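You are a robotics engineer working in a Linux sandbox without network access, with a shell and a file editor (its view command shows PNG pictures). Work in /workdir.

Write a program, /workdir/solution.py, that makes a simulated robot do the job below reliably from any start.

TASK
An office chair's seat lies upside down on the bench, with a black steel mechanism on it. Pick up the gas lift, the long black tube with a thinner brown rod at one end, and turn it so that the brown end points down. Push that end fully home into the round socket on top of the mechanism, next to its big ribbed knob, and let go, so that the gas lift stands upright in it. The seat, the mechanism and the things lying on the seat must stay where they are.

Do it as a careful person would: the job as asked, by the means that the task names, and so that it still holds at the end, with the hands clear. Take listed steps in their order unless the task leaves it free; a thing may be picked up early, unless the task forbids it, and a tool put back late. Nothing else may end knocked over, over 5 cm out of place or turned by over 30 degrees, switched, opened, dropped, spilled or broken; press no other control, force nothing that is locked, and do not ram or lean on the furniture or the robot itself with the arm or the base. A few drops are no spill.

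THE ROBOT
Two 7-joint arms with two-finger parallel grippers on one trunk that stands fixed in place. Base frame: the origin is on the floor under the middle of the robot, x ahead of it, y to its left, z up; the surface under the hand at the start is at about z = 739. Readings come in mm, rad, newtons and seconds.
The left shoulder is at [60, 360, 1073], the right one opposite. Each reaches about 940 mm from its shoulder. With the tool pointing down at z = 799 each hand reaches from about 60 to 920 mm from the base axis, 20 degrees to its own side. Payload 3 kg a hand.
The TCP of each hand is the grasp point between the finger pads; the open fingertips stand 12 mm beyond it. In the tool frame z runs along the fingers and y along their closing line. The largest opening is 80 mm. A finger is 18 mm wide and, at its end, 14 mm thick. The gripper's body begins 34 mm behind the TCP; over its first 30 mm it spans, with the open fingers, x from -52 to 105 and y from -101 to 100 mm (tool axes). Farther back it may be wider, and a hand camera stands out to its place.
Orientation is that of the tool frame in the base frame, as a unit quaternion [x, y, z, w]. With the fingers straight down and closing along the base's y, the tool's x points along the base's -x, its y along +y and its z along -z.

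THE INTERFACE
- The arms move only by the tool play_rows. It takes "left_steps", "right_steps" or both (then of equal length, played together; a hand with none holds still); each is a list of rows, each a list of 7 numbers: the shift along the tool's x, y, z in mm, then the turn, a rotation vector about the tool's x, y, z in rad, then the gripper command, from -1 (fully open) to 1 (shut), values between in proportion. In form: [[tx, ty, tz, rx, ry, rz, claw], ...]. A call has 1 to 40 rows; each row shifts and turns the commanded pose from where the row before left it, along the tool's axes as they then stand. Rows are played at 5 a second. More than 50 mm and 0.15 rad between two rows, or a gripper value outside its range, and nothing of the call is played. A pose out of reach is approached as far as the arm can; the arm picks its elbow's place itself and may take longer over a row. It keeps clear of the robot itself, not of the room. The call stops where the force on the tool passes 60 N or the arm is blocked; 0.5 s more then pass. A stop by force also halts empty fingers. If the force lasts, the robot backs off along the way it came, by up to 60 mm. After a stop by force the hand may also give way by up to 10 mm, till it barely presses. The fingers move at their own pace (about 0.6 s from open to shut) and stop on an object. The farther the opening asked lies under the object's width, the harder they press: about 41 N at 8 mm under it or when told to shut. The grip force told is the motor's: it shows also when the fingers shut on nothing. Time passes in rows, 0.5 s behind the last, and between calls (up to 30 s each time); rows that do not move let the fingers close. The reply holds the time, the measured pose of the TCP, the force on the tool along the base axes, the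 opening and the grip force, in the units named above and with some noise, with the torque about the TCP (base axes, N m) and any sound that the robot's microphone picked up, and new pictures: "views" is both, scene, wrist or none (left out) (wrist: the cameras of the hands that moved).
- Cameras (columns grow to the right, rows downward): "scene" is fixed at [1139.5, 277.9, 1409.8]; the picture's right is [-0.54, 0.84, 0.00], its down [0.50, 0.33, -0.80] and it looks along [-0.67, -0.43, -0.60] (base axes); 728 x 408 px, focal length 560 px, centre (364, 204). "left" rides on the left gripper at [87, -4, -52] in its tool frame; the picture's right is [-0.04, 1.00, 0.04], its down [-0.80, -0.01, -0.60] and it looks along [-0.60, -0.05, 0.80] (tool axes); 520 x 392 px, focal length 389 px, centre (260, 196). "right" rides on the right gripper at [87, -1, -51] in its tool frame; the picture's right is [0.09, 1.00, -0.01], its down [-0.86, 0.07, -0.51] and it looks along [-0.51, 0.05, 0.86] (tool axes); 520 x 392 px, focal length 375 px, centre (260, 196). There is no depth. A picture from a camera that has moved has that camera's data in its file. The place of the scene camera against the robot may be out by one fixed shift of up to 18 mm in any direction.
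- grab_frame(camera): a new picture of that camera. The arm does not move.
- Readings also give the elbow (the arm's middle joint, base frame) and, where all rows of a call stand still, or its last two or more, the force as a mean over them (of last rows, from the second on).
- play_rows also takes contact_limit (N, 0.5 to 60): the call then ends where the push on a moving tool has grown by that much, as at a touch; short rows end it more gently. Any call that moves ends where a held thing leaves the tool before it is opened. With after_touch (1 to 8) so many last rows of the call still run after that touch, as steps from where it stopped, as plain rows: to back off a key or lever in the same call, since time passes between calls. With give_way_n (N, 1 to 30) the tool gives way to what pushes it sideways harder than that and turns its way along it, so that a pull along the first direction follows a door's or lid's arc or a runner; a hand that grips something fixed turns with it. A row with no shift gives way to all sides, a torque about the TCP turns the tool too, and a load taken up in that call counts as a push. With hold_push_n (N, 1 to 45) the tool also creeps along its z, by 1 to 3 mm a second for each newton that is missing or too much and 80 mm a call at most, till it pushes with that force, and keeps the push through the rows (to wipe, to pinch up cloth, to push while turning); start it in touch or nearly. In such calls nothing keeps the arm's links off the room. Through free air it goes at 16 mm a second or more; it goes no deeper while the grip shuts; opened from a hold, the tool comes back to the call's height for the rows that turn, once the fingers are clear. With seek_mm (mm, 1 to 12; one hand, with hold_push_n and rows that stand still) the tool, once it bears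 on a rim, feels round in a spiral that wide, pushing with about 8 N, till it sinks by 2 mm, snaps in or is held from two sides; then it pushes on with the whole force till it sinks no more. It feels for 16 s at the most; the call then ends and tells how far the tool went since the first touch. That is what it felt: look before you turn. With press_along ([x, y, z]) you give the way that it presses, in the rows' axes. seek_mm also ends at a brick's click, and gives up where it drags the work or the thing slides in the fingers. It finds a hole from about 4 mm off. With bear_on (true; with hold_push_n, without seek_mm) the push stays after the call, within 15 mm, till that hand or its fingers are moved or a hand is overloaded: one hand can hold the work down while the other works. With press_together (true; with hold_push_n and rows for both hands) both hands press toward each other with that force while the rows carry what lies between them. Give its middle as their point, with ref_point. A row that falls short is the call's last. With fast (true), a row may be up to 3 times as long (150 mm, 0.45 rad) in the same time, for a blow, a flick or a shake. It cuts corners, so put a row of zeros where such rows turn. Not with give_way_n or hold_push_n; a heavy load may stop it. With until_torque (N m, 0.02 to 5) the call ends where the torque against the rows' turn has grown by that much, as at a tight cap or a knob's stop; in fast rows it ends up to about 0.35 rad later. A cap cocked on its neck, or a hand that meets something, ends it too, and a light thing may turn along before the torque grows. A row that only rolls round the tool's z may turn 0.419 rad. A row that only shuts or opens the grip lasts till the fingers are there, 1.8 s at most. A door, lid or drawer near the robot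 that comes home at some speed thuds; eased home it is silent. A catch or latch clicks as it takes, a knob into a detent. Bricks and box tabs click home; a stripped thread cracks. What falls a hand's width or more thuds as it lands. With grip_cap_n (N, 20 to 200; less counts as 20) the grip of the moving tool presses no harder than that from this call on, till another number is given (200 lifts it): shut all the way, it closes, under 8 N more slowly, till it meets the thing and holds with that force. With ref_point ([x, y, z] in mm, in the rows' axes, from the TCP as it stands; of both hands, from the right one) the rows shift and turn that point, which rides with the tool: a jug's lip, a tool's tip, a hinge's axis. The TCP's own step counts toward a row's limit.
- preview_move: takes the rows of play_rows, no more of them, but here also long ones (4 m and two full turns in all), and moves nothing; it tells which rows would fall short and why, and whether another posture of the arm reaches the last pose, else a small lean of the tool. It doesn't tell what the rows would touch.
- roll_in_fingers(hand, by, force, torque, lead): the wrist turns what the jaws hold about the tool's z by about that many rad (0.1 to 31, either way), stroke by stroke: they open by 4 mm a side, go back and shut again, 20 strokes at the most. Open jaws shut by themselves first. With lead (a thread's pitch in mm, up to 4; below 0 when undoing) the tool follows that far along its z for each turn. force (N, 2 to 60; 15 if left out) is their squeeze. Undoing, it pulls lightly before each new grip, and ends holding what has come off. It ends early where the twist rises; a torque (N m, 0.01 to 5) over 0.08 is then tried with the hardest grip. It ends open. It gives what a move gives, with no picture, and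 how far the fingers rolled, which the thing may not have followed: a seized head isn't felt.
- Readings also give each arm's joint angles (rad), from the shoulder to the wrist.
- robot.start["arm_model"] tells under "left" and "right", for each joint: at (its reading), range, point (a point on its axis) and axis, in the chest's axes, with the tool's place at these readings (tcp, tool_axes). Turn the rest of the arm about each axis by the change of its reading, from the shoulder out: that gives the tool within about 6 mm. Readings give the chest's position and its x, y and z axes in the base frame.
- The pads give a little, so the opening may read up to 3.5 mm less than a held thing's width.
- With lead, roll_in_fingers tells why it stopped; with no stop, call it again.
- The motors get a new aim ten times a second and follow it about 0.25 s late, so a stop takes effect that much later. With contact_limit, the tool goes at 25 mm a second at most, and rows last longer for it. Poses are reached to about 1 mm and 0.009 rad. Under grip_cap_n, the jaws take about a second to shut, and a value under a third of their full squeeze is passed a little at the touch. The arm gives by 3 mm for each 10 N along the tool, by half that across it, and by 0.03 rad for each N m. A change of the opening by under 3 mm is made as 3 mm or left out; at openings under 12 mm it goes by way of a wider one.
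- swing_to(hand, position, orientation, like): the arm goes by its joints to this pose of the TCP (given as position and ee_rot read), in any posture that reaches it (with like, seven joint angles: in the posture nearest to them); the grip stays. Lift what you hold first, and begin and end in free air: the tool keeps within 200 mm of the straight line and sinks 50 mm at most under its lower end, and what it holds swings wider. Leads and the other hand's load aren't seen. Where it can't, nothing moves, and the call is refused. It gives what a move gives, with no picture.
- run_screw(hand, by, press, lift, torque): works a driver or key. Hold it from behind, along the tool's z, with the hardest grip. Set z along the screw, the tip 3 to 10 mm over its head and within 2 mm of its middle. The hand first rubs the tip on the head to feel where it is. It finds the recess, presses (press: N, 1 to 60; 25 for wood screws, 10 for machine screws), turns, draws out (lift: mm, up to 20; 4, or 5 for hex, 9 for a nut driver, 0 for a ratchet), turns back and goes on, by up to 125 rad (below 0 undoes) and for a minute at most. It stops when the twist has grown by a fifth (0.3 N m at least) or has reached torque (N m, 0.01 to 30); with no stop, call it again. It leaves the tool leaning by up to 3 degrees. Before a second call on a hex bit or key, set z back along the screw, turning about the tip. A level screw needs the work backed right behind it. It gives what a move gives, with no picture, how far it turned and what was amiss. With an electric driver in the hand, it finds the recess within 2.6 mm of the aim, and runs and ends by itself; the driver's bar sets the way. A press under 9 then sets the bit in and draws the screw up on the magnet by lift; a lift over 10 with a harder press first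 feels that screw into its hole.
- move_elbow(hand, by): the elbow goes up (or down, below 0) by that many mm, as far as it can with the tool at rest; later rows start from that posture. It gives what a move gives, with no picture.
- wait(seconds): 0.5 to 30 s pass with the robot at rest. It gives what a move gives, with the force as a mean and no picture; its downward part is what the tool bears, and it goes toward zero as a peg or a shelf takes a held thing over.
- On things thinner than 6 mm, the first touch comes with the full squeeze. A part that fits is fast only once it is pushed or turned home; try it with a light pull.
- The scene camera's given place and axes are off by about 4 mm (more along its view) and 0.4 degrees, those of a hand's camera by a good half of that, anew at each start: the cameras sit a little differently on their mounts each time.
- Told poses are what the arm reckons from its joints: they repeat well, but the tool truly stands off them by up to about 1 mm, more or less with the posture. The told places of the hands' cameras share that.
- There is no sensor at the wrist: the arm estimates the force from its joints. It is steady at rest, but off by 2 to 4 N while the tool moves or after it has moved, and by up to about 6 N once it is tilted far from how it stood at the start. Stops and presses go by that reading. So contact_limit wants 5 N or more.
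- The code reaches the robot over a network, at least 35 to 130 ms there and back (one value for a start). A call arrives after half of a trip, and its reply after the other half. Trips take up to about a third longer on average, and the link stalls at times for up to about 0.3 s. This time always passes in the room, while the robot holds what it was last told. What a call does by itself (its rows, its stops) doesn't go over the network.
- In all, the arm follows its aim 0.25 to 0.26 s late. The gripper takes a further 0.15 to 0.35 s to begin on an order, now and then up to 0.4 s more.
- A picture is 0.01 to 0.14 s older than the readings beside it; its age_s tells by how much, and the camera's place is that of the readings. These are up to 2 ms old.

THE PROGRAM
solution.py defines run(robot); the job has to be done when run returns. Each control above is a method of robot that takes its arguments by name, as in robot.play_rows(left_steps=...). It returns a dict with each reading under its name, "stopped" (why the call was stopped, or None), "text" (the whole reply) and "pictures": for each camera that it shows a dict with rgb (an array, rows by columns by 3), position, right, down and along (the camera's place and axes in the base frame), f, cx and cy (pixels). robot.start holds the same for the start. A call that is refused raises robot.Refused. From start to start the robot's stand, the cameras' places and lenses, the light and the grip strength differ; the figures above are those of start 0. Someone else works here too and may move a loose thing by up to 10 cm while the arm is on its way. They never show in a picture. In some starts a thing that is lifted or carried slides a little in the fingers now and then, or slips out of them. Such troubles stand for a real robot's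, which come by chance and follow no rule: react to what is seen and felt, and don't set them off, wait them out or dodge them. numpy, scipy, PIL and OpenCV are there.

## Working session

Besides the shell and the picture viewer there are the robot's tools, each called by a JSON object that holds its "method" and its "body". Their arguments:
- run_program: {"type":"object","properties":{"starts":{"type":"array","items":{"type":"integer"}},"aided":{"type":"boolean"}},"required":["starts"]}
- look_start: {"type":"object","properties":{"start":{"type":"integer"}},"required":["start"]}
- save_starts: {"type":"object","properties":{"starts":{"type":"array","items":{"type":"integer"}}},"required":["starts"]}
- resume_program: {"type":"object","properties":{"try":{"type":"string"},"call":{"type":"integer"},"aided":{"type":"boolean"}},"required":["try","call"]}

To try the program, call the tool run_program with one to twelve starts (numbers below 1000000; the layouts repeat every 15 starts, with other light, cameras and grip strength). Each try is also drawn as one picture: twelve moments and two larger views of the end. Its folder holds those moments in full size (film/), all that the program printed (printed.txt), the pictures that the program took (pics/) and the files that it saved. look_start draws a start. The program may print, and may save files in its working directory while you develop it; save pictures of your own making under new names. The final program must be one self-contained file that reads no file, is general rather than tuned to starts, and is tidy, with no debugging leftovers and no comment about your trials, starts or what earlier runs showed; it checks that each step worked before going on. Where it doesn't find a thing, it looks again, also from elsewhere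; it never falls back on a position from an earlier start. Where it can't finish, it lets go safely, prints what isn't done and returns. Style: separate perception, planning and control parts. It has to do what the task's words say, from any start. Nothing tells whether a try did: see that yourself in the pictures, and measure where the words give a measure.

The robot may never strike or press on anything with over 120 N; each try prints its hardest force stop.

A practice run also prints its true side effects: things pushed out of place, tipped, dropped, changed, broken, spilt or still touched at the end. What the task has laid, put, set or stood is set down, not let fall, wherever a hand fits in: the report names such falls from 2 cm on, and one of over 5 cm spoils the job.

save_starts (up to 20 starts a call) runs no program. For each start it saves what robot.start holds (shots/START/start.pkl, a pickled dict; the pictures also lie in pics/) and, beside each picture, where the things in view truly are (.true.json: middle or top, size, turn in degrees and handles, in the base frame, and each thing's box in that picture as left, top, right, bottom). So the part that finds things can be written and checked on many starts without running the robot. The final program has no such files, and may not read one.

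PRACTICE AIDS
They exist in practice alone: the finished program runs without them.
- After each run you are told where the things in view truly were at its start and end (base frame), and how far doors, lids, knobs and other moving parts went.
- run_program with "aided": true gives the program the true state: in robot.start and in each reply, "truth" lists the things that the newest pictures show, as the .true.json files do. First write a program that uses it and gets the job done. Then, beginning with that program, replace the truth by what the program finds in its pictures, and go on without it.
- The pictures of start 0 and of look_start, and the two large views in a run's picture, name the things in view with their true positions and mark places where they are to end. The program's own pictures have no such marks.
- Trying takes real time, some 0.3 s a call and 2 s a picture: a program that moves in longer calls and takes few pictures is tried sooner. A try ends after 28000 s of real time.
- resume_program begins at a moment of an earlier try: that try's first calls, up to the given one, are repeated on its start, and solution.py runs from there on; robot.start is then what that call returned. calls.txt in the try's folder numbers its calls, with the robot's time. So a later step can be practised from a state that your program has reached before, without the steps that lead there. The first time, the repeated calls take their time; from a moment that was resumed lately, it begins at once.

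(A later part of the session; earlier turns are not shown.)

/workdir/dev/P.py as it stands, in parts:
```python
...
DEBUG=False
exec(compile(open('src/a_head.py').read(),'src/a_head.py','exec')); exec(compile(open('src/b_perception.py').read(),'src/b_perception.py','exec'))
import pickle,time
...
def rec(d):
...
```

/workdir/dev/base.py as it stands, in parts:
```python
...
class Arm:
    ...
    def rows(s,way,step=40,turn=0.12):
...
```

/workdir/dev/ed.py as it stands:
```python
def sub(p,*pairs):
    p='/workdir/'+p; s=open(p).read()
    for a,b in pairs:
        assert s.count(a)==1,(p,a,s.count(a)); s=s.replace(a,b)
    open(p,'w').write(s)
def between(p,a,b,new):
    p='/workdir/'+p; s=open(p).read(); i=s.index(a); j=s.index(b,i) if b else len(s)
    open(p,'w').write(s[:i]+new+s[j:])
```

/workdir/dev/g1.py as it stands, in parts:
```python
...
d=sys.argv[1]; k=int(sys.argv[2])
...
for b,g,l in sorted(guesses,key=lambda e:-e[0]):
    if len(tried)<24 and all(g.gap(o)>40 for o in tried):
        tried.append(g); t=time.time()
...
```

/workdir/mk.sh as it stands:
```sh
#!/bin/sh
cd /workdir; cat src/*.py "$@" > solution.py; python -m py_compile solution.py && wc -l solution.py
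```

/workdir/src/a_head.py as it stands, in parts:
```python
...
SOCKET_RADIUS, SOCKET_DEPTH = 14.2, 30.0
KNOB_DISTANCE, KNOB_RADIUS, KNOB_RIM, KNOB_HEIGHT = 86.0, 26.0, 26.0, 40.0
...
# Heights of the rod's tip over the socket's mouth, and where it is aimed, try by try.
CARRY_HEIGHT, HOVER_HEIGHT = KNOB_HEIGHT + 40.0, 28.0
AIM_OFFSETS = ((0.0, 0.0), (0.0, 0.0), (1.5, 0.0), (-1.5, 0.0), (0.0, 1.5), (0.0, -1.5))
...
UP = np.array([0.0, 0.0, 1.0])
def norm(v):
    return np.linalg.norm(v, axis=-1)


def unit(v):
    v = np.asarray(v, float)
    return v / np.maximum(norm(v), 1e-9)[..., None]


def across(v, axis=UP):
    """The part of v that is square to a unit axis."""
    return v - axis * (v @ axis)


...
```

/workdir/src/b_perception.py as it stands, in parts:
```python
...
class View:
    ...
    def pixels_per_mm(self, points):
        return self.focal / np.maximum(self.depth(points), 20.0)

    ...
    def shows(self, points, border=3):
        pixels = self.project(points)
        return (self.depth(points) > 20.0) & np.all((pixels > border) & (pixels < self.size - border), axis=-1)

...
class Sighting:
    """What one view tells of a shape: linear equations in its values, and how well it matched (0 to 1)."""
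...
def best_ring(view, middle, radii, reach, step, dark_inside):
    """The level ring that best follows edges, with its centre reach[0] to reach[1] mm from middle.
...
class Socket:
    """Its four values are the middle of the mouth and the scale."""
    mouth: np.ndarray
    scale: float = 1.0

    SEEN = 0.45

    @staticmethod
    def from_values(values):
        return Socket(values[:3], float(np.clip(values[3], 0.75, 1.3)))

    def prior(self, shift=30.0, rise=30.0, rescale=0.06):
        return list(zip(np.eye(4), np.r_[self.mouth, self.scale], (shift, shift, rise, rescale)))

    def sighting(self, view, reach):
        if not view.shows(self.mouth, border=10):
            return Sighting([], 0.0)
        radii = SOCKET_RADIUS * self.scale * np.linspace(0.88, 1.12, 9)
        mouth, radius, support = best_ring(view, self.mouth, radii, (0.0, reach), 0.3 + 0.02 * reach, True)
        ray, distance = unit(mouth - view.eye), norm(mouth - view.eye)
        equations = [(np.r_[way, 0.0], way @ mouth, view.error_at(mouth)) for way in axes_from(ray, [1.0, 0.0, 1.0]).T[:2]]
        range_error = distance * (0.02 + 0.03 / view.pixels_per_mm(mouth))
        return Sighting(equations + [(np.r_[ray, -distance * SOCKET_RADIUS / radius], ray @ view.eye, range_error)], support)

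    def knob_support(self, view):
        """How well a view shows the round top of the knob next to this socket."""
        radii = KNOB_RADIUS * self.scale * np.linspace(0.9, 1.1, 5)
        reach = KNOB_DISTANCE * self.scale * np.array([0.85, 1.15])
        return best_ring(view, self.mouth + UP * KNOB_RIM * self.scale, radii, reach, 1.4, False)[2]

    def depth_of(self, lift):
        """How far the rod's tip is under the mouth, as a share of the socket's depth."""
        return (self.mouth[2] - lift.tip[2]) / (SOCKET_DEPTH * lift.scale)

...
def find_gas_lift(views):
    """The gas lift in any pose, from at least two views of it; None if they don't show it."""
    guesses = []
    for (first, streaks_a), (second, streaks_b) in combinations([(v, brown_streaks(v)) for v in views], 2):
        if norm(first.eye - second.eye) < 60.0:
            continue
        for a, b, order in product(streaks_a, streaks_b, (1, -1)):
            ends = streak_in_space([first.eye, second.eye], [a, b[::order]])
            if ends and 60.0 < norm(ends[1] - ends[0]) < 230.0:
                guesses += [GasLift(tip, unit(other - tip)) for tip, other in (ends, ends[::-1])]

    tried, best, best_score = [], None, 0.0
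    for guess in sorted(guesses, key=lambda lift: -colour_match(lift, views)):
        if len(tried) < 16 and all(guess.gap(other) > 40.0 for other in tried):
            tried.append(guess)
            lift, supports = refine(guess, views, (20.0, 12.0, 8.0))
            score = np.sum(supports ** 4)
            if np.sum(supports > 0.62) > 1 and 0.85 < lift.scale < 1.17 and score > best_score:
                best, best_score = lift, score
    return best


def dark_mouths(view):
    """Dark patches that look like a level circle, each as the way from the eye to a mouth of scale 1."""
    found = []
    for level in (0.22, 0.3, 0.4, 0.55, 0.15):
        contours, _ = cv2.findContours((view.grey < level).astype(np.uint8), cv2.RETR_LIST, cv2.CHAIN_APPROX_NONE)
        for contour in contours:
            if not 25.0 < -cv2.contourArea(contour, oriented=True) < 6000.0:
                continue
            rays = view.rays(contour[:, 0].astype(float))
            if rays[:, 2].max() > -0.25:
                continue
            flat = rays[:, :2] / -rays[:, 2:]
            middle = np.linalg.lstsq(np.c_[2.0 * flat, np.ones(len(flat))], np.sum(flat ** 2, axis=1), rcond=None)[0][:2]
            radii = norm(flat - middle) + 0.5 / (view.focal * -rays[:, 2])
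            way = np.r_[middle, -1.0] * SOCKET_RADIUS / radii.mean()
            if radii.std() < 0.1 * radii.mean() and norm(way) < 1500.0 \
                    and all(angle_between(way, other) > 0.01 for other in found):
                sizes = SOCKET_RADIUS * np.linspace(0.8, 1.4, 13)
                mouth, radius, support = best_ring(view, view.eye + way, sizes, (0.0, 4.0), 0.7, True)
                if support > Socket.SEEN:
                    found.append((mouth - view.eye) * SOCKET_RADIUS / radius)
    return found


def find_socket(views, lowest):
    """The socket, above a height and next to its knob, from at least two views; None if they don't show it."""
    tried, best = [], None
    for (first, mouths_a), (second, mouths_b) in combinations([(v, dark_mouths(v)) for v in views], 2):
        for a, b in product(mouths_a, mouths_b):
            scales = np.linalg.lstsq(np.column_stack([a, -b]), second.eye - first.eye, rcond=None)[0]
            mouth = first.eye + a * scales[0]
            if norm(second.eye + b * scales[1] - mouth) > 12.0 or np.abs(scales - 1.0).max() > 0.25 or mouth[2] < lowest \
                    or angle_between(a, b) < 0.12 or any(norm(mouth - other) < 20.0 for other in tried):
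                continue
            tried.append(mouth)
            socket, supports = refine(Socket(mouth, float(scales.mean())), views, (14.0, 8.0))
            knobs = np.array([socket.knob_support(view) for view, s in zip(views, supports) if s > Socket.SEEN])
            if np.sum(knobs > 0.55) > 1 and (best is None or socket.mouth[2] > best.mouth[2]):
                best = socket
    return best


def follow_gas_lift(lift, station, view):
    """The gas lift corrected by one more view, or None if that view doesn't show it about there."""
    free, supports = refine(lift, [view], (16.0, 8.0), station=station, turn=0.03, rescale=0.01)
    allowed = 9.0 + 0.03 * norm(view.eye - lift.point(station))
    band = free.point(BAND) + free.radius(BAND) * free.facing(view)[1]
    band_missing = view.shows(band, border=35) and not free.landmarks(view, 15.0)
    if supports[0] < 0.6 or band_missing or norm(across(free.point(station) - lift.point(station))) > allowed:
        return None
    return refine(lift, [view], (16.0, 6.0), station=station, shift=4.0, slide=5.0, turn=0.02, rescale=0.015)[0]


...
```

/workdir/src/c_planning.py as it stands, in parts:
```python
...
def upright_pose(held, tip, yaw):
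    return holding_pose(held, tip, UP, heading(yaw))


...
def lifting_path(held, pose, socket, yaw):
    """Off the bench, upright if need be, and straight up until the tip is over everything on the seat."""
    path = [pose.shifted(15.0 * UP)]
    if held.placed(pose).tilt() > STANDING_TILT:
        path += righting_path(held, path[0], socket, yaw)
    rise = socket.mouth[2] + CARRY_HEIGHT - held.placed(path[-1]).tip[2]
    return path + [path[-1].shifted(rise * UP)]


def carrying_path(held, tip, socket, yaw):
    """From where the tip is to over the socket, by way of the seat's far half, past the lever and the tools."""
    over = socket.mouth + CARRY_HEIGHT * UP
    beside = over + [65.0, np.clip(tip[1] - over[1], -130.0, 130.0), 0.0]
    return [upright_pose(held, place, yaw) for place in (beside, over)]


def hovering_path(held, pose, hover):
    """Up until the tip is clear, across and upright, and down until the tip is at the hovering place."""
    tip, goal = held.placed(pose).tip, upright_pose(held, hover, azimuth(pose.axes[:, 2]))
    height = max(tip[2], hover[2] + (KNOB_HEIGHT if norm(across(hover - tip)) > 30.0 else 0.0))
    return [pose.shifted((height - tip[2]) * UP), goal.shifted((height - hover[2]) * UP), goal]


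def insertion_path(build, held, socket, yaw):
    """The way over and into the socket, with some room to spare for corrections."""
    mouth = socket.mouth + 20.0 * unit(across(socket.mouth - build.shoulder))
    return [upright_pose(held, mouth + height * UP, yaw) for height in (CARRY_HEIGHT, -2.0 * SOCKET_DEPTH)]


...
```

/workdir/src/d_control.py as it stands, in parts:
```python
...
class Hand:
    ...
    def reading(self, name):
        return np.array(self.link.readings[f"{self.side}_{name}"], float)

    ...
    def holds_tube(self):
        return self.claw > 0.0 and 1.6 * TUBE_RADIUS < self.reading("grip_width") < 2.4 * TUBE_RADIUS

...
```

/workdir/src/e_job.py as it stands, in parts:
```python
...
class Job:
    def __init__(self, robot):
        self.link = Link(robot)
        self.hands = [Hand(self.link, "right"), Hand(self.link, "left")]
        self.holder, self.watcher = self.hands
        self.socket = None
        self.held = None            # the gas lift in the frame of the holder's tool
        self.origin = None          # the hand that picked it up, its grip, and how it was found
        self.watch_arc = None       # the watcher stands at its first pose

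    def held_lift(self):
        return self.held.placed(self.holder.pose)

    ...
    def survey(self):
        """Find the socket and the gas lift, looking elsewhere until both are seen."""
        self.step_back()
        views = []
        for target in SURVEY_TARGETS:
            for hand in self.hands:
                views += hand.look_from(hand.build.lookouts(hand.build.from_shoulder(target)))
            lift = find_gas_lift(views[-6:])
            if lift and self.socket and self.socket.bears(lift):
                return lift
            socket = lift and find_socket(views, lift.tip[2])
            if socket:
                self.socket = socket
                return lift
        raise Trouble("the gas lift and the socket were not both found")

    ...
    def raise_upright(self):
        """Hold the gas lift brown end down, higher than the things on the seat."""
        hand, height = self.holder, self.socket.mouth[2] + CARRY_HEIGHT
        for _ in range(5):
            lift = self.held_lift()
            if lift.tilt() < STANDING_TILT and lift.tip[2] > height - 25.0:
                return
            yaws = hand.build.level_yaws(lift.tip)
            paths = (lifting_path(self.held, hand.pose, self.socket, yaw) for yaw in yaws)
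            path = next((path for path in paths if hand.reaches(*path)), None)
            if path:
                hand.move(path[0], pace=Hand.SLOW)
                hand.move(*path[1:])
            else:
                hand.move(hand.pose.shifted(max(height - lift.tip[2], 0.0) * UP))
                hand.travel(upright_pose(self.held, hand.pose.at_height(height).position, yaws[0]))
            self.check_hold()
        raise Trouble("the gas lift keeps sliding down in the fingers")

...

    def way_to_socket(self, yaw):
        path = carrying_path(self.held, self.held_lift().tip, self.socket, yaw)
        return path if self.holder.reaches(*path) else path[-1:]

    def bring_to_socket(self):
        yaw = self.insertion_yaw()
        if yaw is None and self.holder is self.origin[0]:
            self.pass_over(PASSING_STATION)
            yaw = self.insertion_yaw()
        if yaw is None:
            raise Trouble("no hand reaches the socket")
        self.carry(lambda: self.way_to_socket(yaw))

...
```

{"method": "run_program", "body": {"starts": [112,100,101,111,117,118]}}

```text
start 112: the program ran to its end; ended at 168 s after 136 calls; force stops 0; side effects: none; picture: runs/034_start112/film.png
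truly, at the start (base frame, mm): tilt housing middle [705.0, 189.0, 809.0], turned to -0.0 degrees (shut 0.0, open 10.0); tilt tension knob middle [661.0, 187.0, 863.0], turned to 0.0 degrees (shut 0.0, open 720.0); machine screw middle [696.0, 272.0, 783.0], turned 82.0 degrees; machine screw middle [613.0, 134.0, 789.0], turned -88.0 degrees; chair tilt mechanism middle [725.0, 189.0, 798.0], turned -88.0 degrees; seat height lever middle [752.0, -18.0, 824.0], turned to -0.0 degrees (shut 0.0, open 9.0); chair seat middle [719.0, 189.0, 747.0], turned -88.0 degrees; long cross-head screwdriver middle [605.0, 76.0, 791.0], turned -12.0 degrees; gas lift middle [697.0, -142.0, 729.0], turned -88.0 degrees; gas lift outer tube middle [516.0, -149.0, 729.0], slid to -0.0 (shut 0.0, open 100.0)
truly, at the end (base frame, mm): tilt housing middle [706.0, 190.0, 809.0], turned to -0.0 degrees (shut 0.0, open 10.0); gas lift outer tube middle [749.0, 191.0, 1095.0], slid to -0.0 (shut 0.0, open 100.0); gas lift middle [749.0, 191.0, 913.0], turned -164.0 degrees; seat height lever middle [752.0, -17.0, 824.0], turned to -0.0 degrees (shut 0.0, open 9.0); tilt tension knob middle [661.0, 188.0, 863.0], turned to 0.0 degrees (shut 0.0, open 720.0); long cross-head screwdriver middle [604.0, 77.0, 791.0], turned -12.0 degrees; machine screw middle [613.0, 134.0, 789.0], turned -88.0 degrees; machine screw middle [696.0, 272.0, 783.0], turned 82.0 degrees; chair tilt mechanism middle [725.0, 190.0, 798.0], turned -88.0 degrees; chair seat middle [719.0, 189.0, 747.0], turned -88.0 degrees
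truly, parts that move: tilt housing turns from 0 (shut) to 10 (open) degrees: -0 at the start, -0 to -0 on the way, -0 at the end; tilt tension knob turns from 0 (shut) to 720 (open) degrees: 0 at the start, 0 to 0 on the way, 0 at the end; seat height lever turns from 0 (shut) to 9 (open) degrees: -0 at the start, -0 to -0 on the way, -0 at the end; gas lift outer tube slides from 0 (shut) to 100 (open) mm: -0 at the start, -0 to -0 on the way, -0 at the end
Setback: the gas lift slipped out of the fingers.
Setback: a free move was stopped in row 1 (right hand): the held thing left the tool; the commanded pose is now the measured one.
Done: the gas lift stands in the socket, pushed home.

start 100: the program ran to its end; ended at 149 s after 104 calls; force stops 0; side effects: none; picture: runs/034_start100/film.png
truly, at the start (base frame, mm): tilt housing middle [835.0, 120.0, 733.0], turned to -0.0 degrees (shut 0.0, open 10.0); gas lift outer tube middle [628.0, -151.0, 658.0], slid to -0.0 (shut 0.0, open 92.0); tilt tension knob middle [795.0, 124.0, 782.0], turned to 0.0 degrees (shut 0.0, open 720.0); machine screw middle [744.0, 82.0, 714.0], turned -96.0 degrees; gas lift middle [794.0, -171.0, 658.0], turned -97.0 degrees; seat height lever middle [853.0, -75.0, 746.0], turned to -0.0 degrees (shut 0.0, open 9.0); long cross-head screwdriver middle [730.0, 30.0, 716.0], turned -20.0 degrees; machine screw middle [838.0, 197.0, 709.0], turned 74.0 degrees
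truly, at the end (base frame, mm): tilt housing middle [835.0, 120.0, 733.0], turned to -0.0 degrees (shut 0.0, open 10.0); gas lift outer tube middle [875.0, 116.0, 996.0], slid to -0.0 (shut 0.0, open 92.0); gas lift middle [875.0, 116.0, 828.0], turned -145.0 degrees; tilt tension knob middle [795.0, 124.0, 782.0], turned to 0.0 degrees (shut 0.0, open 720.0); seat height lever middle [852.0, -75.0, 746.0], turned to -0.0 degrees (shut 0.0, open 9.0); machine screw middle [838.0, 197.0, 709.0], turned 74.0 degrees; long cross-head screwdriver middle [729.0, 30.0, 716.0], turned -18.0 degrees; chair tilt mechanism middle [853.0, 118.0, 723.0], turned -96.0 degrees; machine screw middle [744.0, 82.0, 714.0], turned -96.0 degrees; chair seat middle [848.0, 118.0, 675.0], turned -96.0 degrees
truly, parts that move: tilt housing turns from 0 (shut) to 10 (open) degrees: -0 at the start, -0 to -0 on the way, -0 at the end; gas lift outer tube slides from 0 (shut) to 92 (open) mm: -0 at the start, -0 to -0 on the way, -0 at the end; tilt tension knob turns from 0 (shut) to 720 (open) degrees: 0 at the start, 0 to 0 on the way, 0 at the end; seat height lever turns from 0 (shut) to 9 (open) degrees: -0 at the start, -0 to -0 on the way, -0 at the end
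Done: the gas lift stands in the socket, pushed home.

start 101: the program ran to its end; ended at 441 s after 385 calls; force stops 0; side effects: none; picture: runs/034_start101/film.png
truly, at the start (base frame, mm): tilt housing middle [743.0, 261.0, 740.0], turned to -0.0 degrees (shut 0.0, open 10.0); tilt tension knob middle [702.0, 257.0, 789.0], turned to 0.0 degrees (shut 0.0, open 720.0); gas lift outer tube middle [582.0, -75.0, 665.0], slid to -0.0 (shut 0.0, open 93.0); seat height lever middle [800.0, 73.0, 753.0], turned to -0.0 degrees (shut 0.0, open 9.0); gas lift middle [749.0, -47.0, 665.0], turned -80.0 degrees; machine screw middle [729.0, 338.0, 716.0], turned 86.0 degrees; machine screw middle [661.0, 205.0, 721.0], turned -84.0 degrees; long cross-head screwdriver middle [657.0, 151.0, 723.0], turned -8.0 degrees; chair tilt mechanism middle [761.0, 263.0, 729.0], turned -84.0 degrees
truly, at the end (base frame, mm): tilt housing middle [742.0, 261.0, 740.0], turned to -0.0 degrees (shut 0.0, open 10.0); gas lift outer tube middle [782.0, 265.0, 1005.0], slid to -0.0 (shut 0.0, open 93.0); gas lift middle [782.0, 265.0, 836.0], turned -9.0 degrees; tilt tension knob middle [701.0, 256.0, 789.0], turned to 0.0 degrees (shut 0.0, open 720.0); seat height lever middle [799.0, 72.0, 753.0], turned to -0.0 degrees (shut 0.0, open 9.0); long cross-head screwdriver middle [655.0, 151.0, 723.0], turned -8.0 degrees; machine screw middle [660.0, 205.0, 721.0], turned -84.0 degrees; chair tilt mechanism middle [760.0, 263.0, 729.0], turned -84.0 degrees; chair seat middle [755.0, 262.0, 682.0], turned -84.0 degrees
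truly, parts that move: tilt housing turns from 0 (shut) to 10 (open) degrees: -0 at the start, -0 to -0 on the way, -0 at the end; tilt tension knob turns from 0 (shut) to 720 (open) degrees: 0 at the start, 0 to 0 on the way, 0 at the end; gas lift outer tube slides from 0 (shut) to 93 (open) mm: -0 at the start, -0 to -0 on the way, -0 at the end; seat height lever turns from 0 (shut) to 9 (open) degrees: -0 at the start, -0 to -0 on the way, -0 at the end
Setback: the gas lift is no longer where it was seen.
Setback: the gas lift slipped out of the fingers.
Setback: the fingers met something on their way round the tube.
Setback: the fingers met something on their way round the tube.
Setback: the gas lift slipped out of the fingers.
Done: the gas lift stands in the socket, pushed home.

start 111: the program ran to its end; ended at 104 s after 73 calls; force stops 0; side effects: none; picture: runs/034_start111/film.png
truly, at the start (base frame, mm): tilt housing middle [710.0, 121.0, 803.0], turned to -0.0 degrees (shut 0.0, open 10.0); tilt tension knob middle [666.0, 123.0, 856.0], turned to 0.0 degrees (shut 0.0, open 720.0); seat height lever middle [740.0, -89.0, 818.0], turned to -0.0 degrees (shut 0.0, open 9.0); machine screw middle [709.0, 205.0, 777.0], turned 77.0 degrees; machine screw middle [614.0, 75.0, 782.0], turned -93.0 degrees; long cross-head screwdriver middle [601.0, 18.0, 785.0], turned -17.0 degrees; gas lift middle [674.0, -208.0, 722.0], turned -93.0 degrees; chair tilt mechanism middle [730.0, 120.0, 792.0], turned -93.0 degrees; gas lift outer tube middle [492.0, -198.0, 722.0], slid to -0.0 (shut 0.0, open 100.0); chair seat middle [725.0, 120.0, 741.0], turned -93.0 degrees; sponge middle [726.0, -417.0, 713.0]
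truly, at the end (base frame, mm): tilt housing middle [710.0, 121.0, 803.0], turned to -0.0 degrees (shut 0.0, open 10.0); gas lift outer tube middle [754.0, 119.0, 1088.0], slid to -0.0 (shut 0.0, open 100.0); gas lift middle [754.0, 119.0, 907.0], turned -175.0 degrees; seat height lever middle [740.0, -89.0, 818.0], turned to -0.0 degrees (shut 0.0, open 9.0); tilt tension knob middle [666.0, 123.0, 856.0], turned to 0.0 degrees (shut 0.0, open 720.0); long cross-head screwdriver middle [601.0, 18.0, 785.0], turned -17.0 degrees; chair tilt mechanism middle [730.0, 120.0, 792.0], turned -93.0 degrees; chair seat middle [725.0, 120.0, 741.0], turned -93.0 degrees; machine screw middle [709.0, 205.0, 777.0], turned 77.0 degrees
truly, parts that move: tilt housing turns from 0 (shut) to 10 (open) degrees: -0 at the start, -0 to -0 on the way, -0 at the end; tilt tension knob turns from 0 (shut) to 720 (open) degrees: 0 at the start, 0 to 0 on the way, 0 at the end; seat height lever turns from 0 (shut) to 9 (open) degrees: -0 at the start, -0 to -0 on the way, -0 at the end; gas lift outer tube slides from 0 (shut) to 100 (open) mm: -0 at the start, -0 to -0 on the way, -0 at the end
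Done: the gas lift stands in the socket, pushed home.

start 117: the program ran to its end; ended at 99 s after 73 calls; force stops 0; side effects: none; picture: runs/034_start117/film.png
truly, at the start (base frame, mm): tilt housing middle [697.0, 194.0, 836.0], turned to -0.0 degrees (shut 0.0, open 10.0); tilt tension knob middle [650.0, 191.0, 892.0], turned to 0.0 degrees (shut 0.0, open 720.0); machine screw middle [602.0, 135.0, 815.0], turned -86.0 degrees; machine screw middle [685.0, 282.0, 809.0], turned 83.0 degrees; chair tilt mechanism middle [717.0, 196.0, 825.0], turned -86.0 degrees; seat height lever middle [752.0, -21.0, 851.0], turned to -0.0 degrees (shut 0.0, open 9.0); gas lift middle [698.0, -157.0, 751.0], turned -86.0 degrees; gas lift outer tube middle [508.0, -169.0, 751.0], slid to -0.0 (shut 0.0, open 105.0); long cross-head screwdriver middle [595.0, 74.0, 817.0], turned -10.0 degrees; chair seat middle [712.0, 195.0, 771.0], turned -86.0 degrees
truly, at the end (base frame, mm): tilt housing middle [696.0, 194.0, 836.0], turned to -0.0 degrees (shut 0.0, open 10.0); gas lift outer tube middle [742.0, 197.0, 1135.0], slid to -0.0 (shut 0.0, open 105.0); gas lift middle [742.0, 197.0, 945.0], turned -172.0 degrees; seat height lever middle [752.0, -21.0, 851.0], turned to -0.0 degrees (shut 0.0, open 9.0); tilt tension knob middle [650.0, 191.0, 892.0], turned to 0.0 degrees (shut 0.0, open 720.0); long cross-head screwdriver middle [595.0, 74.0, 817.0], turned -10.0 degrees; machine screw middle [602.0, 135.0, 815.0], turned -86.0 degrees; chair tilt mechanism middle [717.0, 196.0, 825.0], turned -86.0 degrees; machine screw middle [685.0, 282.0, 809.0], turned 83.0 degrees; chair seat middle [712.0, 195.0, 771.0], turned -86.0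 degrees
truly, parts that move: tilt housing turns from 0 (shut) to 10 (open) degrees: -0 at the start, -0 to -0 on the way, -0 at the end; tilt tension knob turns from 0 (shut) to 720 (open) degrees: 0 at the start, 0 to 0 on the way, 0 at the end; seat height lever turns from 0 (shut) to 9 (open) degrees: -0 at the start, -0 to -0 on the way, -0 at the end; gas lift outer tube slides from 0 (shut) to 105 (open) mm: -0 at the start, -0 to -0 on the way, -0 at the end
Done: the gas lift stands in the socket, pushed home.

start 118: the program ran to its end; ended at 106 s after 76 calls; force stops 0; side effects: none; picture: runs/034_start118/film.png
truly, at the start (base frame, mm): tilt housing middle [733.0, 73.0, 836.0], turned to -0.0 degrees (shut 0.0, open 10.0); tilt tension knob middle [687.0, 76.0, 891.0], turned to 0.0 degrees (shut 0.0, open 720.0); machine screw middle [732.0, 161.0, 809.0], turned 76.0 degrees; machine screw middle [631.0, 26.0, 814.0], turned -94.0 degrees; chair tilt mechanism middle [753.0, 72.0, 824.0], turned -94.0 degrees; long cross-head screwdriver middle [617.0, -33.0, 816.0], turned -18.0 degrees; gas lift outer tube middle [502.0, -261.0, 752.0], slid to -0.0 (shut 0.0, open 104.0); chair seat middle [747.0, 71.0, 771.0], turned -94.0 degrees; seat height lever middle [761.0, -146.0, 851.0], turned to -0.0 degrees (shut 0.0, open 9.0); gas lift middle [690.0, -273.0, 752.0], turned -94.0 degrees
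truly, at the end (base frame, mm): tilt housing middle [732.0, 73.0, 836.0], turned to -0.0 degrees (shut 0.0, open 10.0); gas lift outer tube middle [778.0, 70.0, 1133.0], slid to -0.0 (shut 0.0, open 104.0); gas lift middle [778.0, 70.0, 944.0], turned -179.0 degrees; seat height lever middle [760.0, -146.0, 851.0], turned to -0.0 degrees (shut 0.0, open 9.0); tilt tension knob middle [686.0, 76.0, 891.0], turned to 0.0 degrees (shut 0.0, open 720.0); long cross-head screwdriver middle [617.0, -33.0, 816.0], turned -18.0 degrees; machine screw middle [631.0, 26.0, 814.0], turned -94.0 degrees; chair tilt mechanism middle [753.0, 72.0, 824.0], turned -94.0 degrees; machine screw middle [732.0, 161.0, 809.0], turned 76.0 degrees; chair seat middle [747.0, 71.0, 771.0], turned -94.0 degrees
truly, parts that move: tilt housing turns from 0 (shut) to 10 (open) degrees: -0 at the start, -0 to -0 on the way, -0 at the end; tilt tension knob turns from 0 (shut) to 720 (open) degrees: 0 at the start, 0 to 0 on the way, 0 at the end; gas lift outer tube slides from 0 (shut) to 104 (open) mm: -0 at the start, -0 to -0 on the way, -0 at the end; seat height lever turns from 0 (shut) to 9 (open) degrees: -0 at the start, -0 to -0 on the way, -0 at the end
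Done: the gas lift stands in the socket, pushed home.
```

```bash
cd /workdir && cat > dev/T <<'EOF'
#!/bin/sh
/workdir/dev/S $1 "${2:-find_gas|locate_held|TROUBLE|swing|thud|snap|STOP|stopped|SHORT|raise_upright play}" 260 | sed -e 's/stopped in row \([0-9]*\).*left the tool.*/LEFT \1/' -e 's/stopped in row \([0-9]*\).*/STOP \1/' -e 's/_gas_lift//' -e "s/{'contact_limit': 8.0}/C/" -e "s/'hold_push_n': //" -e 's/ t [0-9.]*//' | grep -v "check_hold<.* w " | cut -c1-${3:-140}
EOF
chmod +x dev/T; dev/T 034_start112; echo; dev/T 034_start101; echo; dev/T 034_start100; grep -h "preview raise" runs/034_*/log.txt | cut -c1-200
```

```text
 >> find lift [ 788.61 -135.7 728.21] ax [-57.26 -2.16 0.23] k 1.022
35 raise_upright r [ 588.4 -144.3 744.3] F [ 0.7 0. -8.3] w 48.7 
36 raise_upright r [ 785.3 -135.7 1132.9] F [ 0. 0.5 -7. ] w 48.7 
 >> locate_held lift [ 786.31 -133.55 935.41] ax [ 0.15 -0.06 57.3 ] k 0.994
50 carry<carry r C [ 807.4 30.2 1137.7] F [ 0. 0.2 -2.8] w 47.0 thud STOP 18
51 carry<carry r [ 807.9 30.5 1177.4] F [ 0.1 -1. 2.2] w 0.0 LEFT 6
!! TROUBLE the gas lift slipped out of the fingers
54 clear_empty_hands l [ 430.3 359.7 1253.5] F [-1.1 -1.4 1.1] w 80.1 LEFT 1
!! TROUBLE a free move was LEFT 1
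 >> find lift [810.99 33.89 784.1 ] ax [-0.02 -0.09 57.3 ] k 0.990
97 raise_upright l [ 812.1 31.6 1112.3] F [-0.3 0.3 -5.7] w 49.0 
98 raise_upright l [ 810.8 32. 1252.2] F [ 0.8 0. -5.8] w 49.0 
 >> locate_held lift [809.82 34.18 935.18] ax [-0. -0.19 57.3 ] k 1.000
 >> locate_held lift [748.53 194.12 932.95] ax [-0.27 -0.16 57.3 ] k 0.999
 >> locate_held lift [744.97 190.92 885.64] ax [ 0.23 0.2 57.3 ] k 0.999
128 lower_into_socket l C [ 749.2 191.5 1144.7] F [-5.1 2.8 -3.5] w 48.7 snap STOP 13

 >> find lift [828.31 -29.69 670.19] ax [-56.47 -9.68 0.81] k 0.948
!! TROUBLE the gas lift is no longer where it was seen
 >> find lift [829.94 -29.42 669.2 ] ax [-56.45 -9.79 0.65] k 0.950
72 raise_upright r [643. -61.5 681.3] F [-2. 0.3 -7.4] w 45.4 
73 raise_upright r [650.5 -63.4 729.8] F [-0.7 -0.1 1.2] w 0.0 LEFT 5
!! TROUBLE the gas lift slipped out of the fingers
 >> find None
 >> find None
 >> find lift [816.3 33.78 671.21] ax [-56.55 -9.01 -2.06] k 0.928
149 take<pick l C [636.5 -5.7 717.5] F [ 1.6 0.8 -0.3] w 63.0 STOP 5
!! TROUBLE the fingers met something on their way round the tube
155 roll_clear<pick l C [633.3 4.1 700.2] F [ 0.7 -1.2 -0.3] w 0.0 STOP 15
 >> find lift [815.78 16.95 673.61] ax [-56.59 -8.99 -0.24] k 0.952
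195 take<pick r C [632.2 -18.5 715.2] F [-1.2 0.2 1.4] w 64.2 STOP 6
!! TROUBLE the fingers met something on their way round the tube
201 roll_clear<pick r C [629.2 -12.5 699.1] F [-2.8 1. 0.9] w 0.0 STOP 16
 >> find lift [820.1 -0.98 672.82] ax [-56.62 -8.81 0.26] k 0.939
244 raise_upright r [634.7 -28.9 684.3] F [-1. 0.2 -8.8] w 46.2 
245 raise_upright r [ 824.5 -45.7 1052.8] F [ -1.4 2.9 -10.8] w 46.2 
 >> locate_held lift [831.51 -42.27 865.02] ax [-1.16 0.85 57.28] k 0.944
 >> locate_held lift [593.99 1.19 860.67] ax [ 1.51 -0.59 57.28] k 0.944
285 carry<carry l C [ 690.9 50.5 1104.7] F [ 2.8 -1.8 -9.1] w 45.9 STOP 12
 >> locate_held lift [683.52 55.31 905.03] ax [ 0.77 -0.04 57.29] k 0.937
299 carry<carry l C [ 837.6 158.1 1108.8] F [ 2.1 -2.4 -1.6] w 36.0 thud LEFT 22
!! TROUBLE the gas lift slipped out of the fingers
 >> find lift [835.82 152.2 722. ] ax [-0.08 0.23 57.3 ] k 0.915
342 raise_upright l [ 838.9 154.8 1023.4] F [ 1.2 -1.7 -11. ] w 45.9 
343 raise_upright l [ 838.7 153. 1164. ] F [ 0.5 -2.1 -10.6] w 45.9 
 >> locate_held lift [840.84 156.75 864.68] ax [-0.67 -0.32 57.3 ] k 0.938
 >> locate_held lift [773.97 261. 868.83] ax [ 0.52 1.47 57.28] k 0.937
 >> locate_held lift [776.07 267.71 810.61] ax [ 0.13 -0.54 57.3 ] k 0.936
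378 push_home l {25.0} [ 782.5 264.1 1055.1] F [ 6. 1.6 24.2] w 46.1 snap 

 >> find lift [ 877.12 -182.32 659.7 ] ax [-56.86 7.05 0.26] k 0.953
35 raise_upright r [ 690.7 -160.3 672. ] F [ -1.9 -3. -10. ] w 45.3 
36 raise_upright r [ 871.4 -196.1 1039.2] F [ 1. -0.8 -10.8] w 45.3 
 >> locate_held lift [ 874.93 -201.36 855.52] ax [-1.07 1.14 57.28] k 0.926
 >> locate_held lift [597.72 3.03 851.86] ax [ 0.6 -0.54 57.29] k 0.926
 >> locate_held lift [876.2 110.6 852.7] ax [ 0.03 0.77 57.29] k 0.919
 >> locate_held lift [876.63 115.35 801.18] ax [-0.37 -0.37 57.3 ] k 0.919
97 push_home l {25.0} [875.6 114.7 983.2] F [-0.9 7.4 24.9] w 45.0 snap 
```

```bash
cd /workdir && grep -c "def find_knob" src/b_perception.py; python - <<'EOF'
import sys; sys.path.insert(0,'dev')
from ed import *
sub('src/a_head.py',('CARRY_HEIGHT, HOVER_HEIGHT = KNOB_HEIGHT + 40.0, 28.0','CARRY_HEIGHT, HOVER_HEIGHT = 38.0, 28.0'))
between('src/b_perception.py','    def knob_support(self, view):','    def depth_of(','''    def knob_sightings(self, views):
        """The middle of the knob's round top, from each view that shows it next to this socket."""
        radii = KNOB_RADIUS * self.scale * np.linspace(0.9, 1.1, 5)
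        reach = KNOB_DISTANCE * self.scale * np.array([0.85, 1.15])
        rings = [best_ring(view, self.mouth + UP * KNOB_RIM * self.scale, radii, reach, 1.4, False)
                 for view in views if view.shows(self.mouth)]
        return [middle for middle, _, support in rings if support > 0.55]

''')
sub('src/b_perception.py',('''            knobs = np.array([socket.knob_support(view) for view, s in zip(views, supports) if s > Socket.SEEN])
            if np.sum(knobs > 0.55) > 1 and (''','''            knobs = socket.knob_sightings([view for view, support in zip(views, supports) if support > Socket.SEEN])
            if len(knobs) > 1 and ('''),
('def follow_gas_lift(','''def find_knob(socket, views):
    """The middle of the knob's top, from the views in which the socket was found."""
    return np.median(socket.knob_sightings(views), axis=0)


def follow_gas_lift('''))
between('src/c_planning.py','def carrying_path(','def hovering_path(','''def carrying_path(held, tip, socket, knob, yaw):
    """From where the tip is to over the socket. The tip is lower than the knob, so it goes round that."""
    over, to_knob = socket.mouth + CARRY_HEIGHT * UP, unit(across(knob - socket.mouth))
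    places = [over]
    if (tip - over) @ to_knob > 20.0:
        places.insert(0, over + 140.0 * unit(across(across(tip - over), to_knob)))
    return [upright_pose(held, place, yaw) for place in places]


''')
sub('src/c_planning.py',('until the tip is over everything on the seat','until the tip is higher than the socket'),
('for height in (CARRY_HEIGHT, -2.0 * SOCKET_DEPTH)]','for height in (2.0 * CARRY_HEIGHT, -2.0 * SOCKET_DEPTH)]'))
between('src/e_job.py','    def way_to_socket(','    def bring_to_socket(','')
sub('src/e_job.py',('self.way_to_socket(yaw)','carrying_path(self.held, self.held_lift().tip, self.socket, self.knob, yaw)'),
('        self.socket = None\n','        self.socket, self.knob = None, None\n'),
('                self.socket = socket\n','                self.socket, self.knob = socket, find_knob(socket, views)\n'),
('lift.tip[2] > height - 25.0','lift.tip[2] > height - 12.0'),
('brown end down, higher than the things on the seat.','brown end down, its tip higher than the socket.'))
EOF
./mk.sh dev/wrap.py; cat > dev/g4.py <<'EOF'
import sys,os; sys.path.insert(0,'dev')
from P import *
cv2.setNumThreads(1)
from multiprocessing import Pool
def one(d):
    try: R=rec(d); r=[r for r in R if r[0]=='find_socket'][0]
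    except Exception: return ''
    views,low=r[1]; S=find_socket(views,low); L=[x for x in R if x[0]=='find_gas_lift' and x[2] is not None][0][2]
    ks=np.array(S.knob_sightings(views))-S.mouth; k=find_knob(S,views)-S.mouth
    radii = KNOB_RADIUS * S.scale * np.linspace(0.9, 1.1, 5); reach = KNOB_DISTANCE * S.scale * np.array([0.85, 1.15])
    sup=np.array([best_ring(v, S.mouth + UP * KNOB_RIM * S.scale, radii, reach, 1.4, False)[2] for v in views])
    return f'{d[9:]} k {S.scale/L.scale:.2f} {k[:2].round()} spread {norm(ks-k).max():.0f} {np.sort(sup)[::-1][:4]}'
if __name__=='__main__':
    seen={}
    for f in sorted(glob.glob('runs/0[23]*/rec.pkl')): seen[f.split('/')[1][4:]]=f[:-8]
    with Pool(2) as p:
        for o in p.imap(one,sorted(seen.values())):
            if o: print(o)
EOF
python dev/g4.py; sed -i 's/len(tried)<24/len(tried)<8/' dev/g1.py; python dev/g1.py runs/034_start101 2
```

```text
0
1246 solution.py
start3 k 0.98 [-92.  10.] spread 5 [0.77 0.76 0.75 0.72]
start4 k 0.91 [-79.  -6.] spread 4 [0.77 0.77 0.75 0.75]
start5 k 0.98 [-92.  10.] spread 6 [0.78 0.75 0.73 0.71]
start6 k 0.99 [-92.   7.] spread 4 [0.73 0.73 0.71 0.7 ]
start7 k 0.96 [-91.  -1.] spread 6 [0.74 0.73 0.72 0.71]
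start1 k 0.88 [-83.   1.] spread 10 [0.8  0.77 0.76 0.75]
start10 k 0.86 [-78.   8.] spread 11 [0.8  0.78 0.76 0.76]
start11 k 1.01 [-94.  -9.] spread 3 [0.79 0.75 0.75 0.74]
start14 k 0.98 [-92.   6.] spread 3 [0.79 0.76 0.73 0.72]
start8 k 0.98 [-91.   7.] spread 4 [0.75 0.73 0.72 0.69]
start13 k 0.96 [-83.   5.] spread 3 [0.78 0.76 0.76 0.76]
start0 k 0.97 [-91.  11.] spread 4 [0.77 0.77 0.73 0.72]
start12 k 0.92 [-90.  -4.] spread 4 [0.78 0.76 0.74 0.7 ]
start2 k 0.90 [-80.   2.] spread 4 [0.8  0.77 0.74 0.71]
start9 k 0.97 [-91.   7.] spread 3 [0.73 0.73 0.72 0.68]
start102 k 0.94 [-90.  -4.] spread 5 [0.76 0.76 0.74 0.73]
start103 k 0.95 [-92.   6.] spread 5 [0.76 0.73 0.71 0.67]
start104 k 0.97 [-92.   7.] spread 4 [0.77 0.77 0.72 0.7 ]
start105 k 0.97 [-90.  11.] spread 4 [0.76 0.76 0.75 0.74]
start106 k 0.91 [-84.   0.] spread 5 [0.78 0.77 0.77 0.76]
start107 k 0.86 [-79.   3.] spread 6 [0.8  0.8  0.75 0.73]
start108 k 0.97 [-93.  12.] spread 12 [0.78 0.76 0.74 0.7 ]
start109 k 0.93 [-90.  -7.] spread 11 [0.76 0.74 0.71 0.68]
start110 k 0.95 [-91.  13.] spread 4 [0.73 0.71 0.71 0.7 ]
start100 k 0.86 [-78.   8.] spread 4 [0.78 0.78 0.78 0.69]
start101 k 0.84 [-74.  -7.] spread 57 [0.77 0.76 0.73 0.66]
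start111 k 0.92 [-87.   6.] spread 4 [0.8  0.78 0.76 0.75]
start112 k 0.85 [-85.  -1.] spread 11 [0.75 0.75 0.74 0.69]
start117 k 0.94 [-90.  -4.] spread 6 [0.78 0.77 0.75 0.75]
start118 k 0.95 [-90.   6.] spread 4 [0.78 0.75 0.7  0.69]
[5, 6, 5, 8, 6, 6]
90
5.58 len  60 [ 752. -291.  660.] [ -3. -53. -20.] -> [ 780. -278.  645.] k 1.01 [0.34 0.27 0.25 0.47 0.43 0.47] 0.16 0.19s
5.58 len  60 [ 749. -347.  639.] [ 3. 53. 20.] -> [ 754. -347.  641.] k 0.98 [0.35 0.27 0.23 0.35 0.37 0.47] 0.10 0.19s
5.25 len 141 [664.   2. 679.] [56. 12.  2.] -> [664.  12. 680.] k 0.97 [0.46 0.3  0.27 0.53 0.44 0.  ] 0.17 0.20s
5.25 len 141 [802.  32. 684.] [-56. -12.  -2.] -> [809.  31. 677.] k 0.94 [0.59 0.44 0.36 0.66 0.56 0.  ] 0.46 0.19s
5.09 len  74 [ 740. -343.  660.] [ 0. 51. 26.] -> [ 753. -344.  638.] k 0.99 [0.37 0.3  0.25 0.43 0.28 0.51] 0.14 0.18s
4.86 len  62 [713.  74. 702.] [-26.  11.  49.] -> [697.  63. 708.] k 0.93 [0.28 0.15 0.13 0.55 0.43 0.  ] 0.13 0.15s
4.86 len  62 [684.  86. 756.] [ 26. -11. -49.] -> [664.  77. 779.] k 1.00 [0.35 0.22 0.22 0.5  0.51 0.17] 0.15 0.20s
4.78 len  79 [ 853. -167.  611.] [ -2. -55.  15.] -> [ 840. -161.  635.] k 1.01 [0.41 0.35 0.44 0.38 0.35 0.36] 0.14 0.20s
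```

```bash
cd /workdir && python - <<'EOF'
import sys; sys.path.insert(0,'dev')
from ed import *
sub('src/b_perception.py',('supports > 0.62','supports > 0.57'),
('''    SEEN = 0.45
''','''    SEEN = 0.45     # the least support of a sighting that counts
    BLUR = 0.6      # by so many pixels the dark mouth looks smaller than it is
'''),
('''        radii = SOCKET_RADIUS * self.scale * np.linspace(0.88, 1.12, 9)
''','''        blur = self.BLUR / view.pixels_per_mm(self.mouth)
        radii = SOCKET_RADIUS * self.scale * np.linspace(0.88, 1.12, 9) - blur
'''),
('''        return Sighting(equations + [(np.r_[ray, -distance * SOCKET_RADIUS / radius], ray @ view.eye, range_error)], support)
''','''        by_size = np.r_[ray, -distance * SOCKET_RADIUS / (radius + blur)], ray @ view.eye, range_error
        return Sighting(equations + [by_size], support)
'''),
('''found.append((mouth - view.eye) * SOCKET_RADIUS / radius)''','''found.append((mouth - view.eye) * SOCKET_RADIUS / (radius + Socket.BLUR / view.pixels_per_mm(mouth)))'''))
EOF
sed -i 's/return f.{d\[9:\]} k {S.scale\/L.scale:.2f}/T=views[-1].S; return f"{(S.mouth-T.mouth).round(1) if T else (S.mouth-r[2].mouth).round(1)} " f'"'"'{d[9:]} k {S.scale:.2f} {S.scale\/(T or L).scale:.2f}/' dev/g4.py; python dev/g4.py; ./mk.sh dev/wrap.py
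```

```text
[ 3.4 -0.6  1.4] start3 k 1.10 1.03 [-95.  11.] spread 4 [0.77 0.76 0.72 0.71]
[0.7 2.6 3.8] start4 k 0.95 1.03 [-81.  -6.] spread 3 [0.77 0.77 0.75 0.74]
[-1.1 -2.1  5.2] start5 k 1.08 1.01 [-93.  10.] spread 8 [0.78 0.75 0.73 0.71]
[-0.7  0.6 -1.1] start6 k 1.10 1.03 [-94.   6.] spread 3 [0.72 0.72 0.71 0.71]
[-0.9  0.6  2.4] start7 k 1.07 1.00 [-92.  -3.] spread 6 [0.73 0.73 0.73 0.7 ]
[2.1 1.5 0.5] start1 k 0.95 0.98 [-85.   1.] spread 3 [0.8  0.77 0.77 0.75]
[-0.6  6.7  3.8] start10 k 0.91 0.99 [-80.   8.] spread 4 [0.8  0.79 0.76 0.75]
[ 3.3  0.3 -2.4] start11 k 1.11 1.04 [-95.  -8.] spread 3 [0.78 0.75 0.75 0.74]
[-0.  -0.3  0.6] start14 k 1.09 1.02 [-94.   6.] spread 3 [0.77 0.75 0.73 0.7 ]
[-2.3  0.1  3.4] start8 k 1.07 1.01 [-92.   8.] spread 6 [0.76 0.75 0.71 0.67]
[ 0. -0. -0.] start13 k 0.99 1.05 [-85.   5.] spread 4 [0.78 0.77 0.76 0.75]
[ 0.  -1.4  0.7] start0 k 1.07 1.00 [-92.  12.] spread 2 [0.77 0.76 0.74 0.72]
[ 1.6 -0.1  2.8] start12 k 1.04 0.99 [-91.  -5.] spread 3 [0.79 0.76 0.75 0.71]
[-5.5 -5.1  4.2] start2 k 0.94 1.01 [-82.   2.] spread 5 [0.79 0.77 0.75 0.72]
[-3.2  1.9  3.4] start9 k 1.07 1.01 [-92.   7.] spread 3 [0.74 0.72 0.7  0.69]
[-0.1 -0.  -0.1] start102 k 1.07 1.00 [-92.  -4.] spread 3 [0.77 0.76 0.73 0.72]
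[ 0. -0. -0.] start103 k 1.08 1.02 [-92.   7.] spread 4 [0.75 0.74 0.7  0.68]
[ 0.2 -0.  -0. ] start104 k 1.07 1.04 [-93.   6.] spread 3 [0.78 0.75 0.71 0.69]
[-0. -0.  0.] start105 k 1.08 1.05 [-92.  11.] spread 4 [0.76 0.74 0.74 0.73]
[ 0.   0.1 -0.1] start106 k 0.97 0.98 [-85.   1.] spread 4 [0.77 0.77 0.76 0.76]
[-0.1 -0.  -0. ] start107 k 0.91 0.95 [-82.   2.] spread 3 [0.8  0.8  0.75 0.72]
[ 0.  0. -0.] start108 k 1.11 1.04 [-94.  13.] spread 8 [0.77 0.76 0.75 0.72]
[ 0.1  0.  -0.1] start109 k 1.04 1.01 [-92.  -7.] spread 6 [0.75 0.73 0.71 0.67]
[ 0.1 -0.  -0.1] start110 k 1.05 1.02 [-93.  13.] spread 4 [0.74 0.73 0.71 0.69]
[-0.   0.1 -0. ] start100 k 0.90 0.95 [-80.   8.] spread 5 [0.78 0.78 0.77 0.76]
[ 0.1  0.  -0.2] start101 k 0.88 0.93 [-81. -10.] spread 6 [0.78 0.75 0.74 0.72]
[-0.1 -0.1  0.1] start111 k 1.01 1.00 [-89.   6.] spread 4 [0.79 0.78 0.75 0.75]
[ 0.  0. -0.] start112 k 0.96 0.93 [-87.  -2.] spread 4 [0.76 0.75 0.73 0.72]
[-0.  -0.1  0.2] start117 k 1.08 1.02 [-91.  -4.] spread 8 [0.76 0.75 0.75 0.74]
[ 0.1 -0.  -0.1] start118 k 1.06 1.01 [-91.   6.] spread 5 [0.77 0.75 0.7  0.69]
1249 solution.py
```

```bash
cd /workdir && cat > dev/slip2.py <<'EOF'

# dev: loosen the fingers for a moment while the tip is over the lever's paddle
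_play=Hand.play; _once=[1]
def _p(self,rows,**o):
    if _once and 'contact_limit' in o and len(rows)>25 and self.holds_tube():
        _once.pop(); rows=[list(r) for r in rows]
        for r in rows[7:8]: r[6]=1-2*(float(self.reading('grip_width'))+5)/80
    return _play(self,rows,**o)
Hand.play=_p
EOF
./mk.sh dev/wrap.py dev/slip2.py
```

```text
1258 solution.py
```

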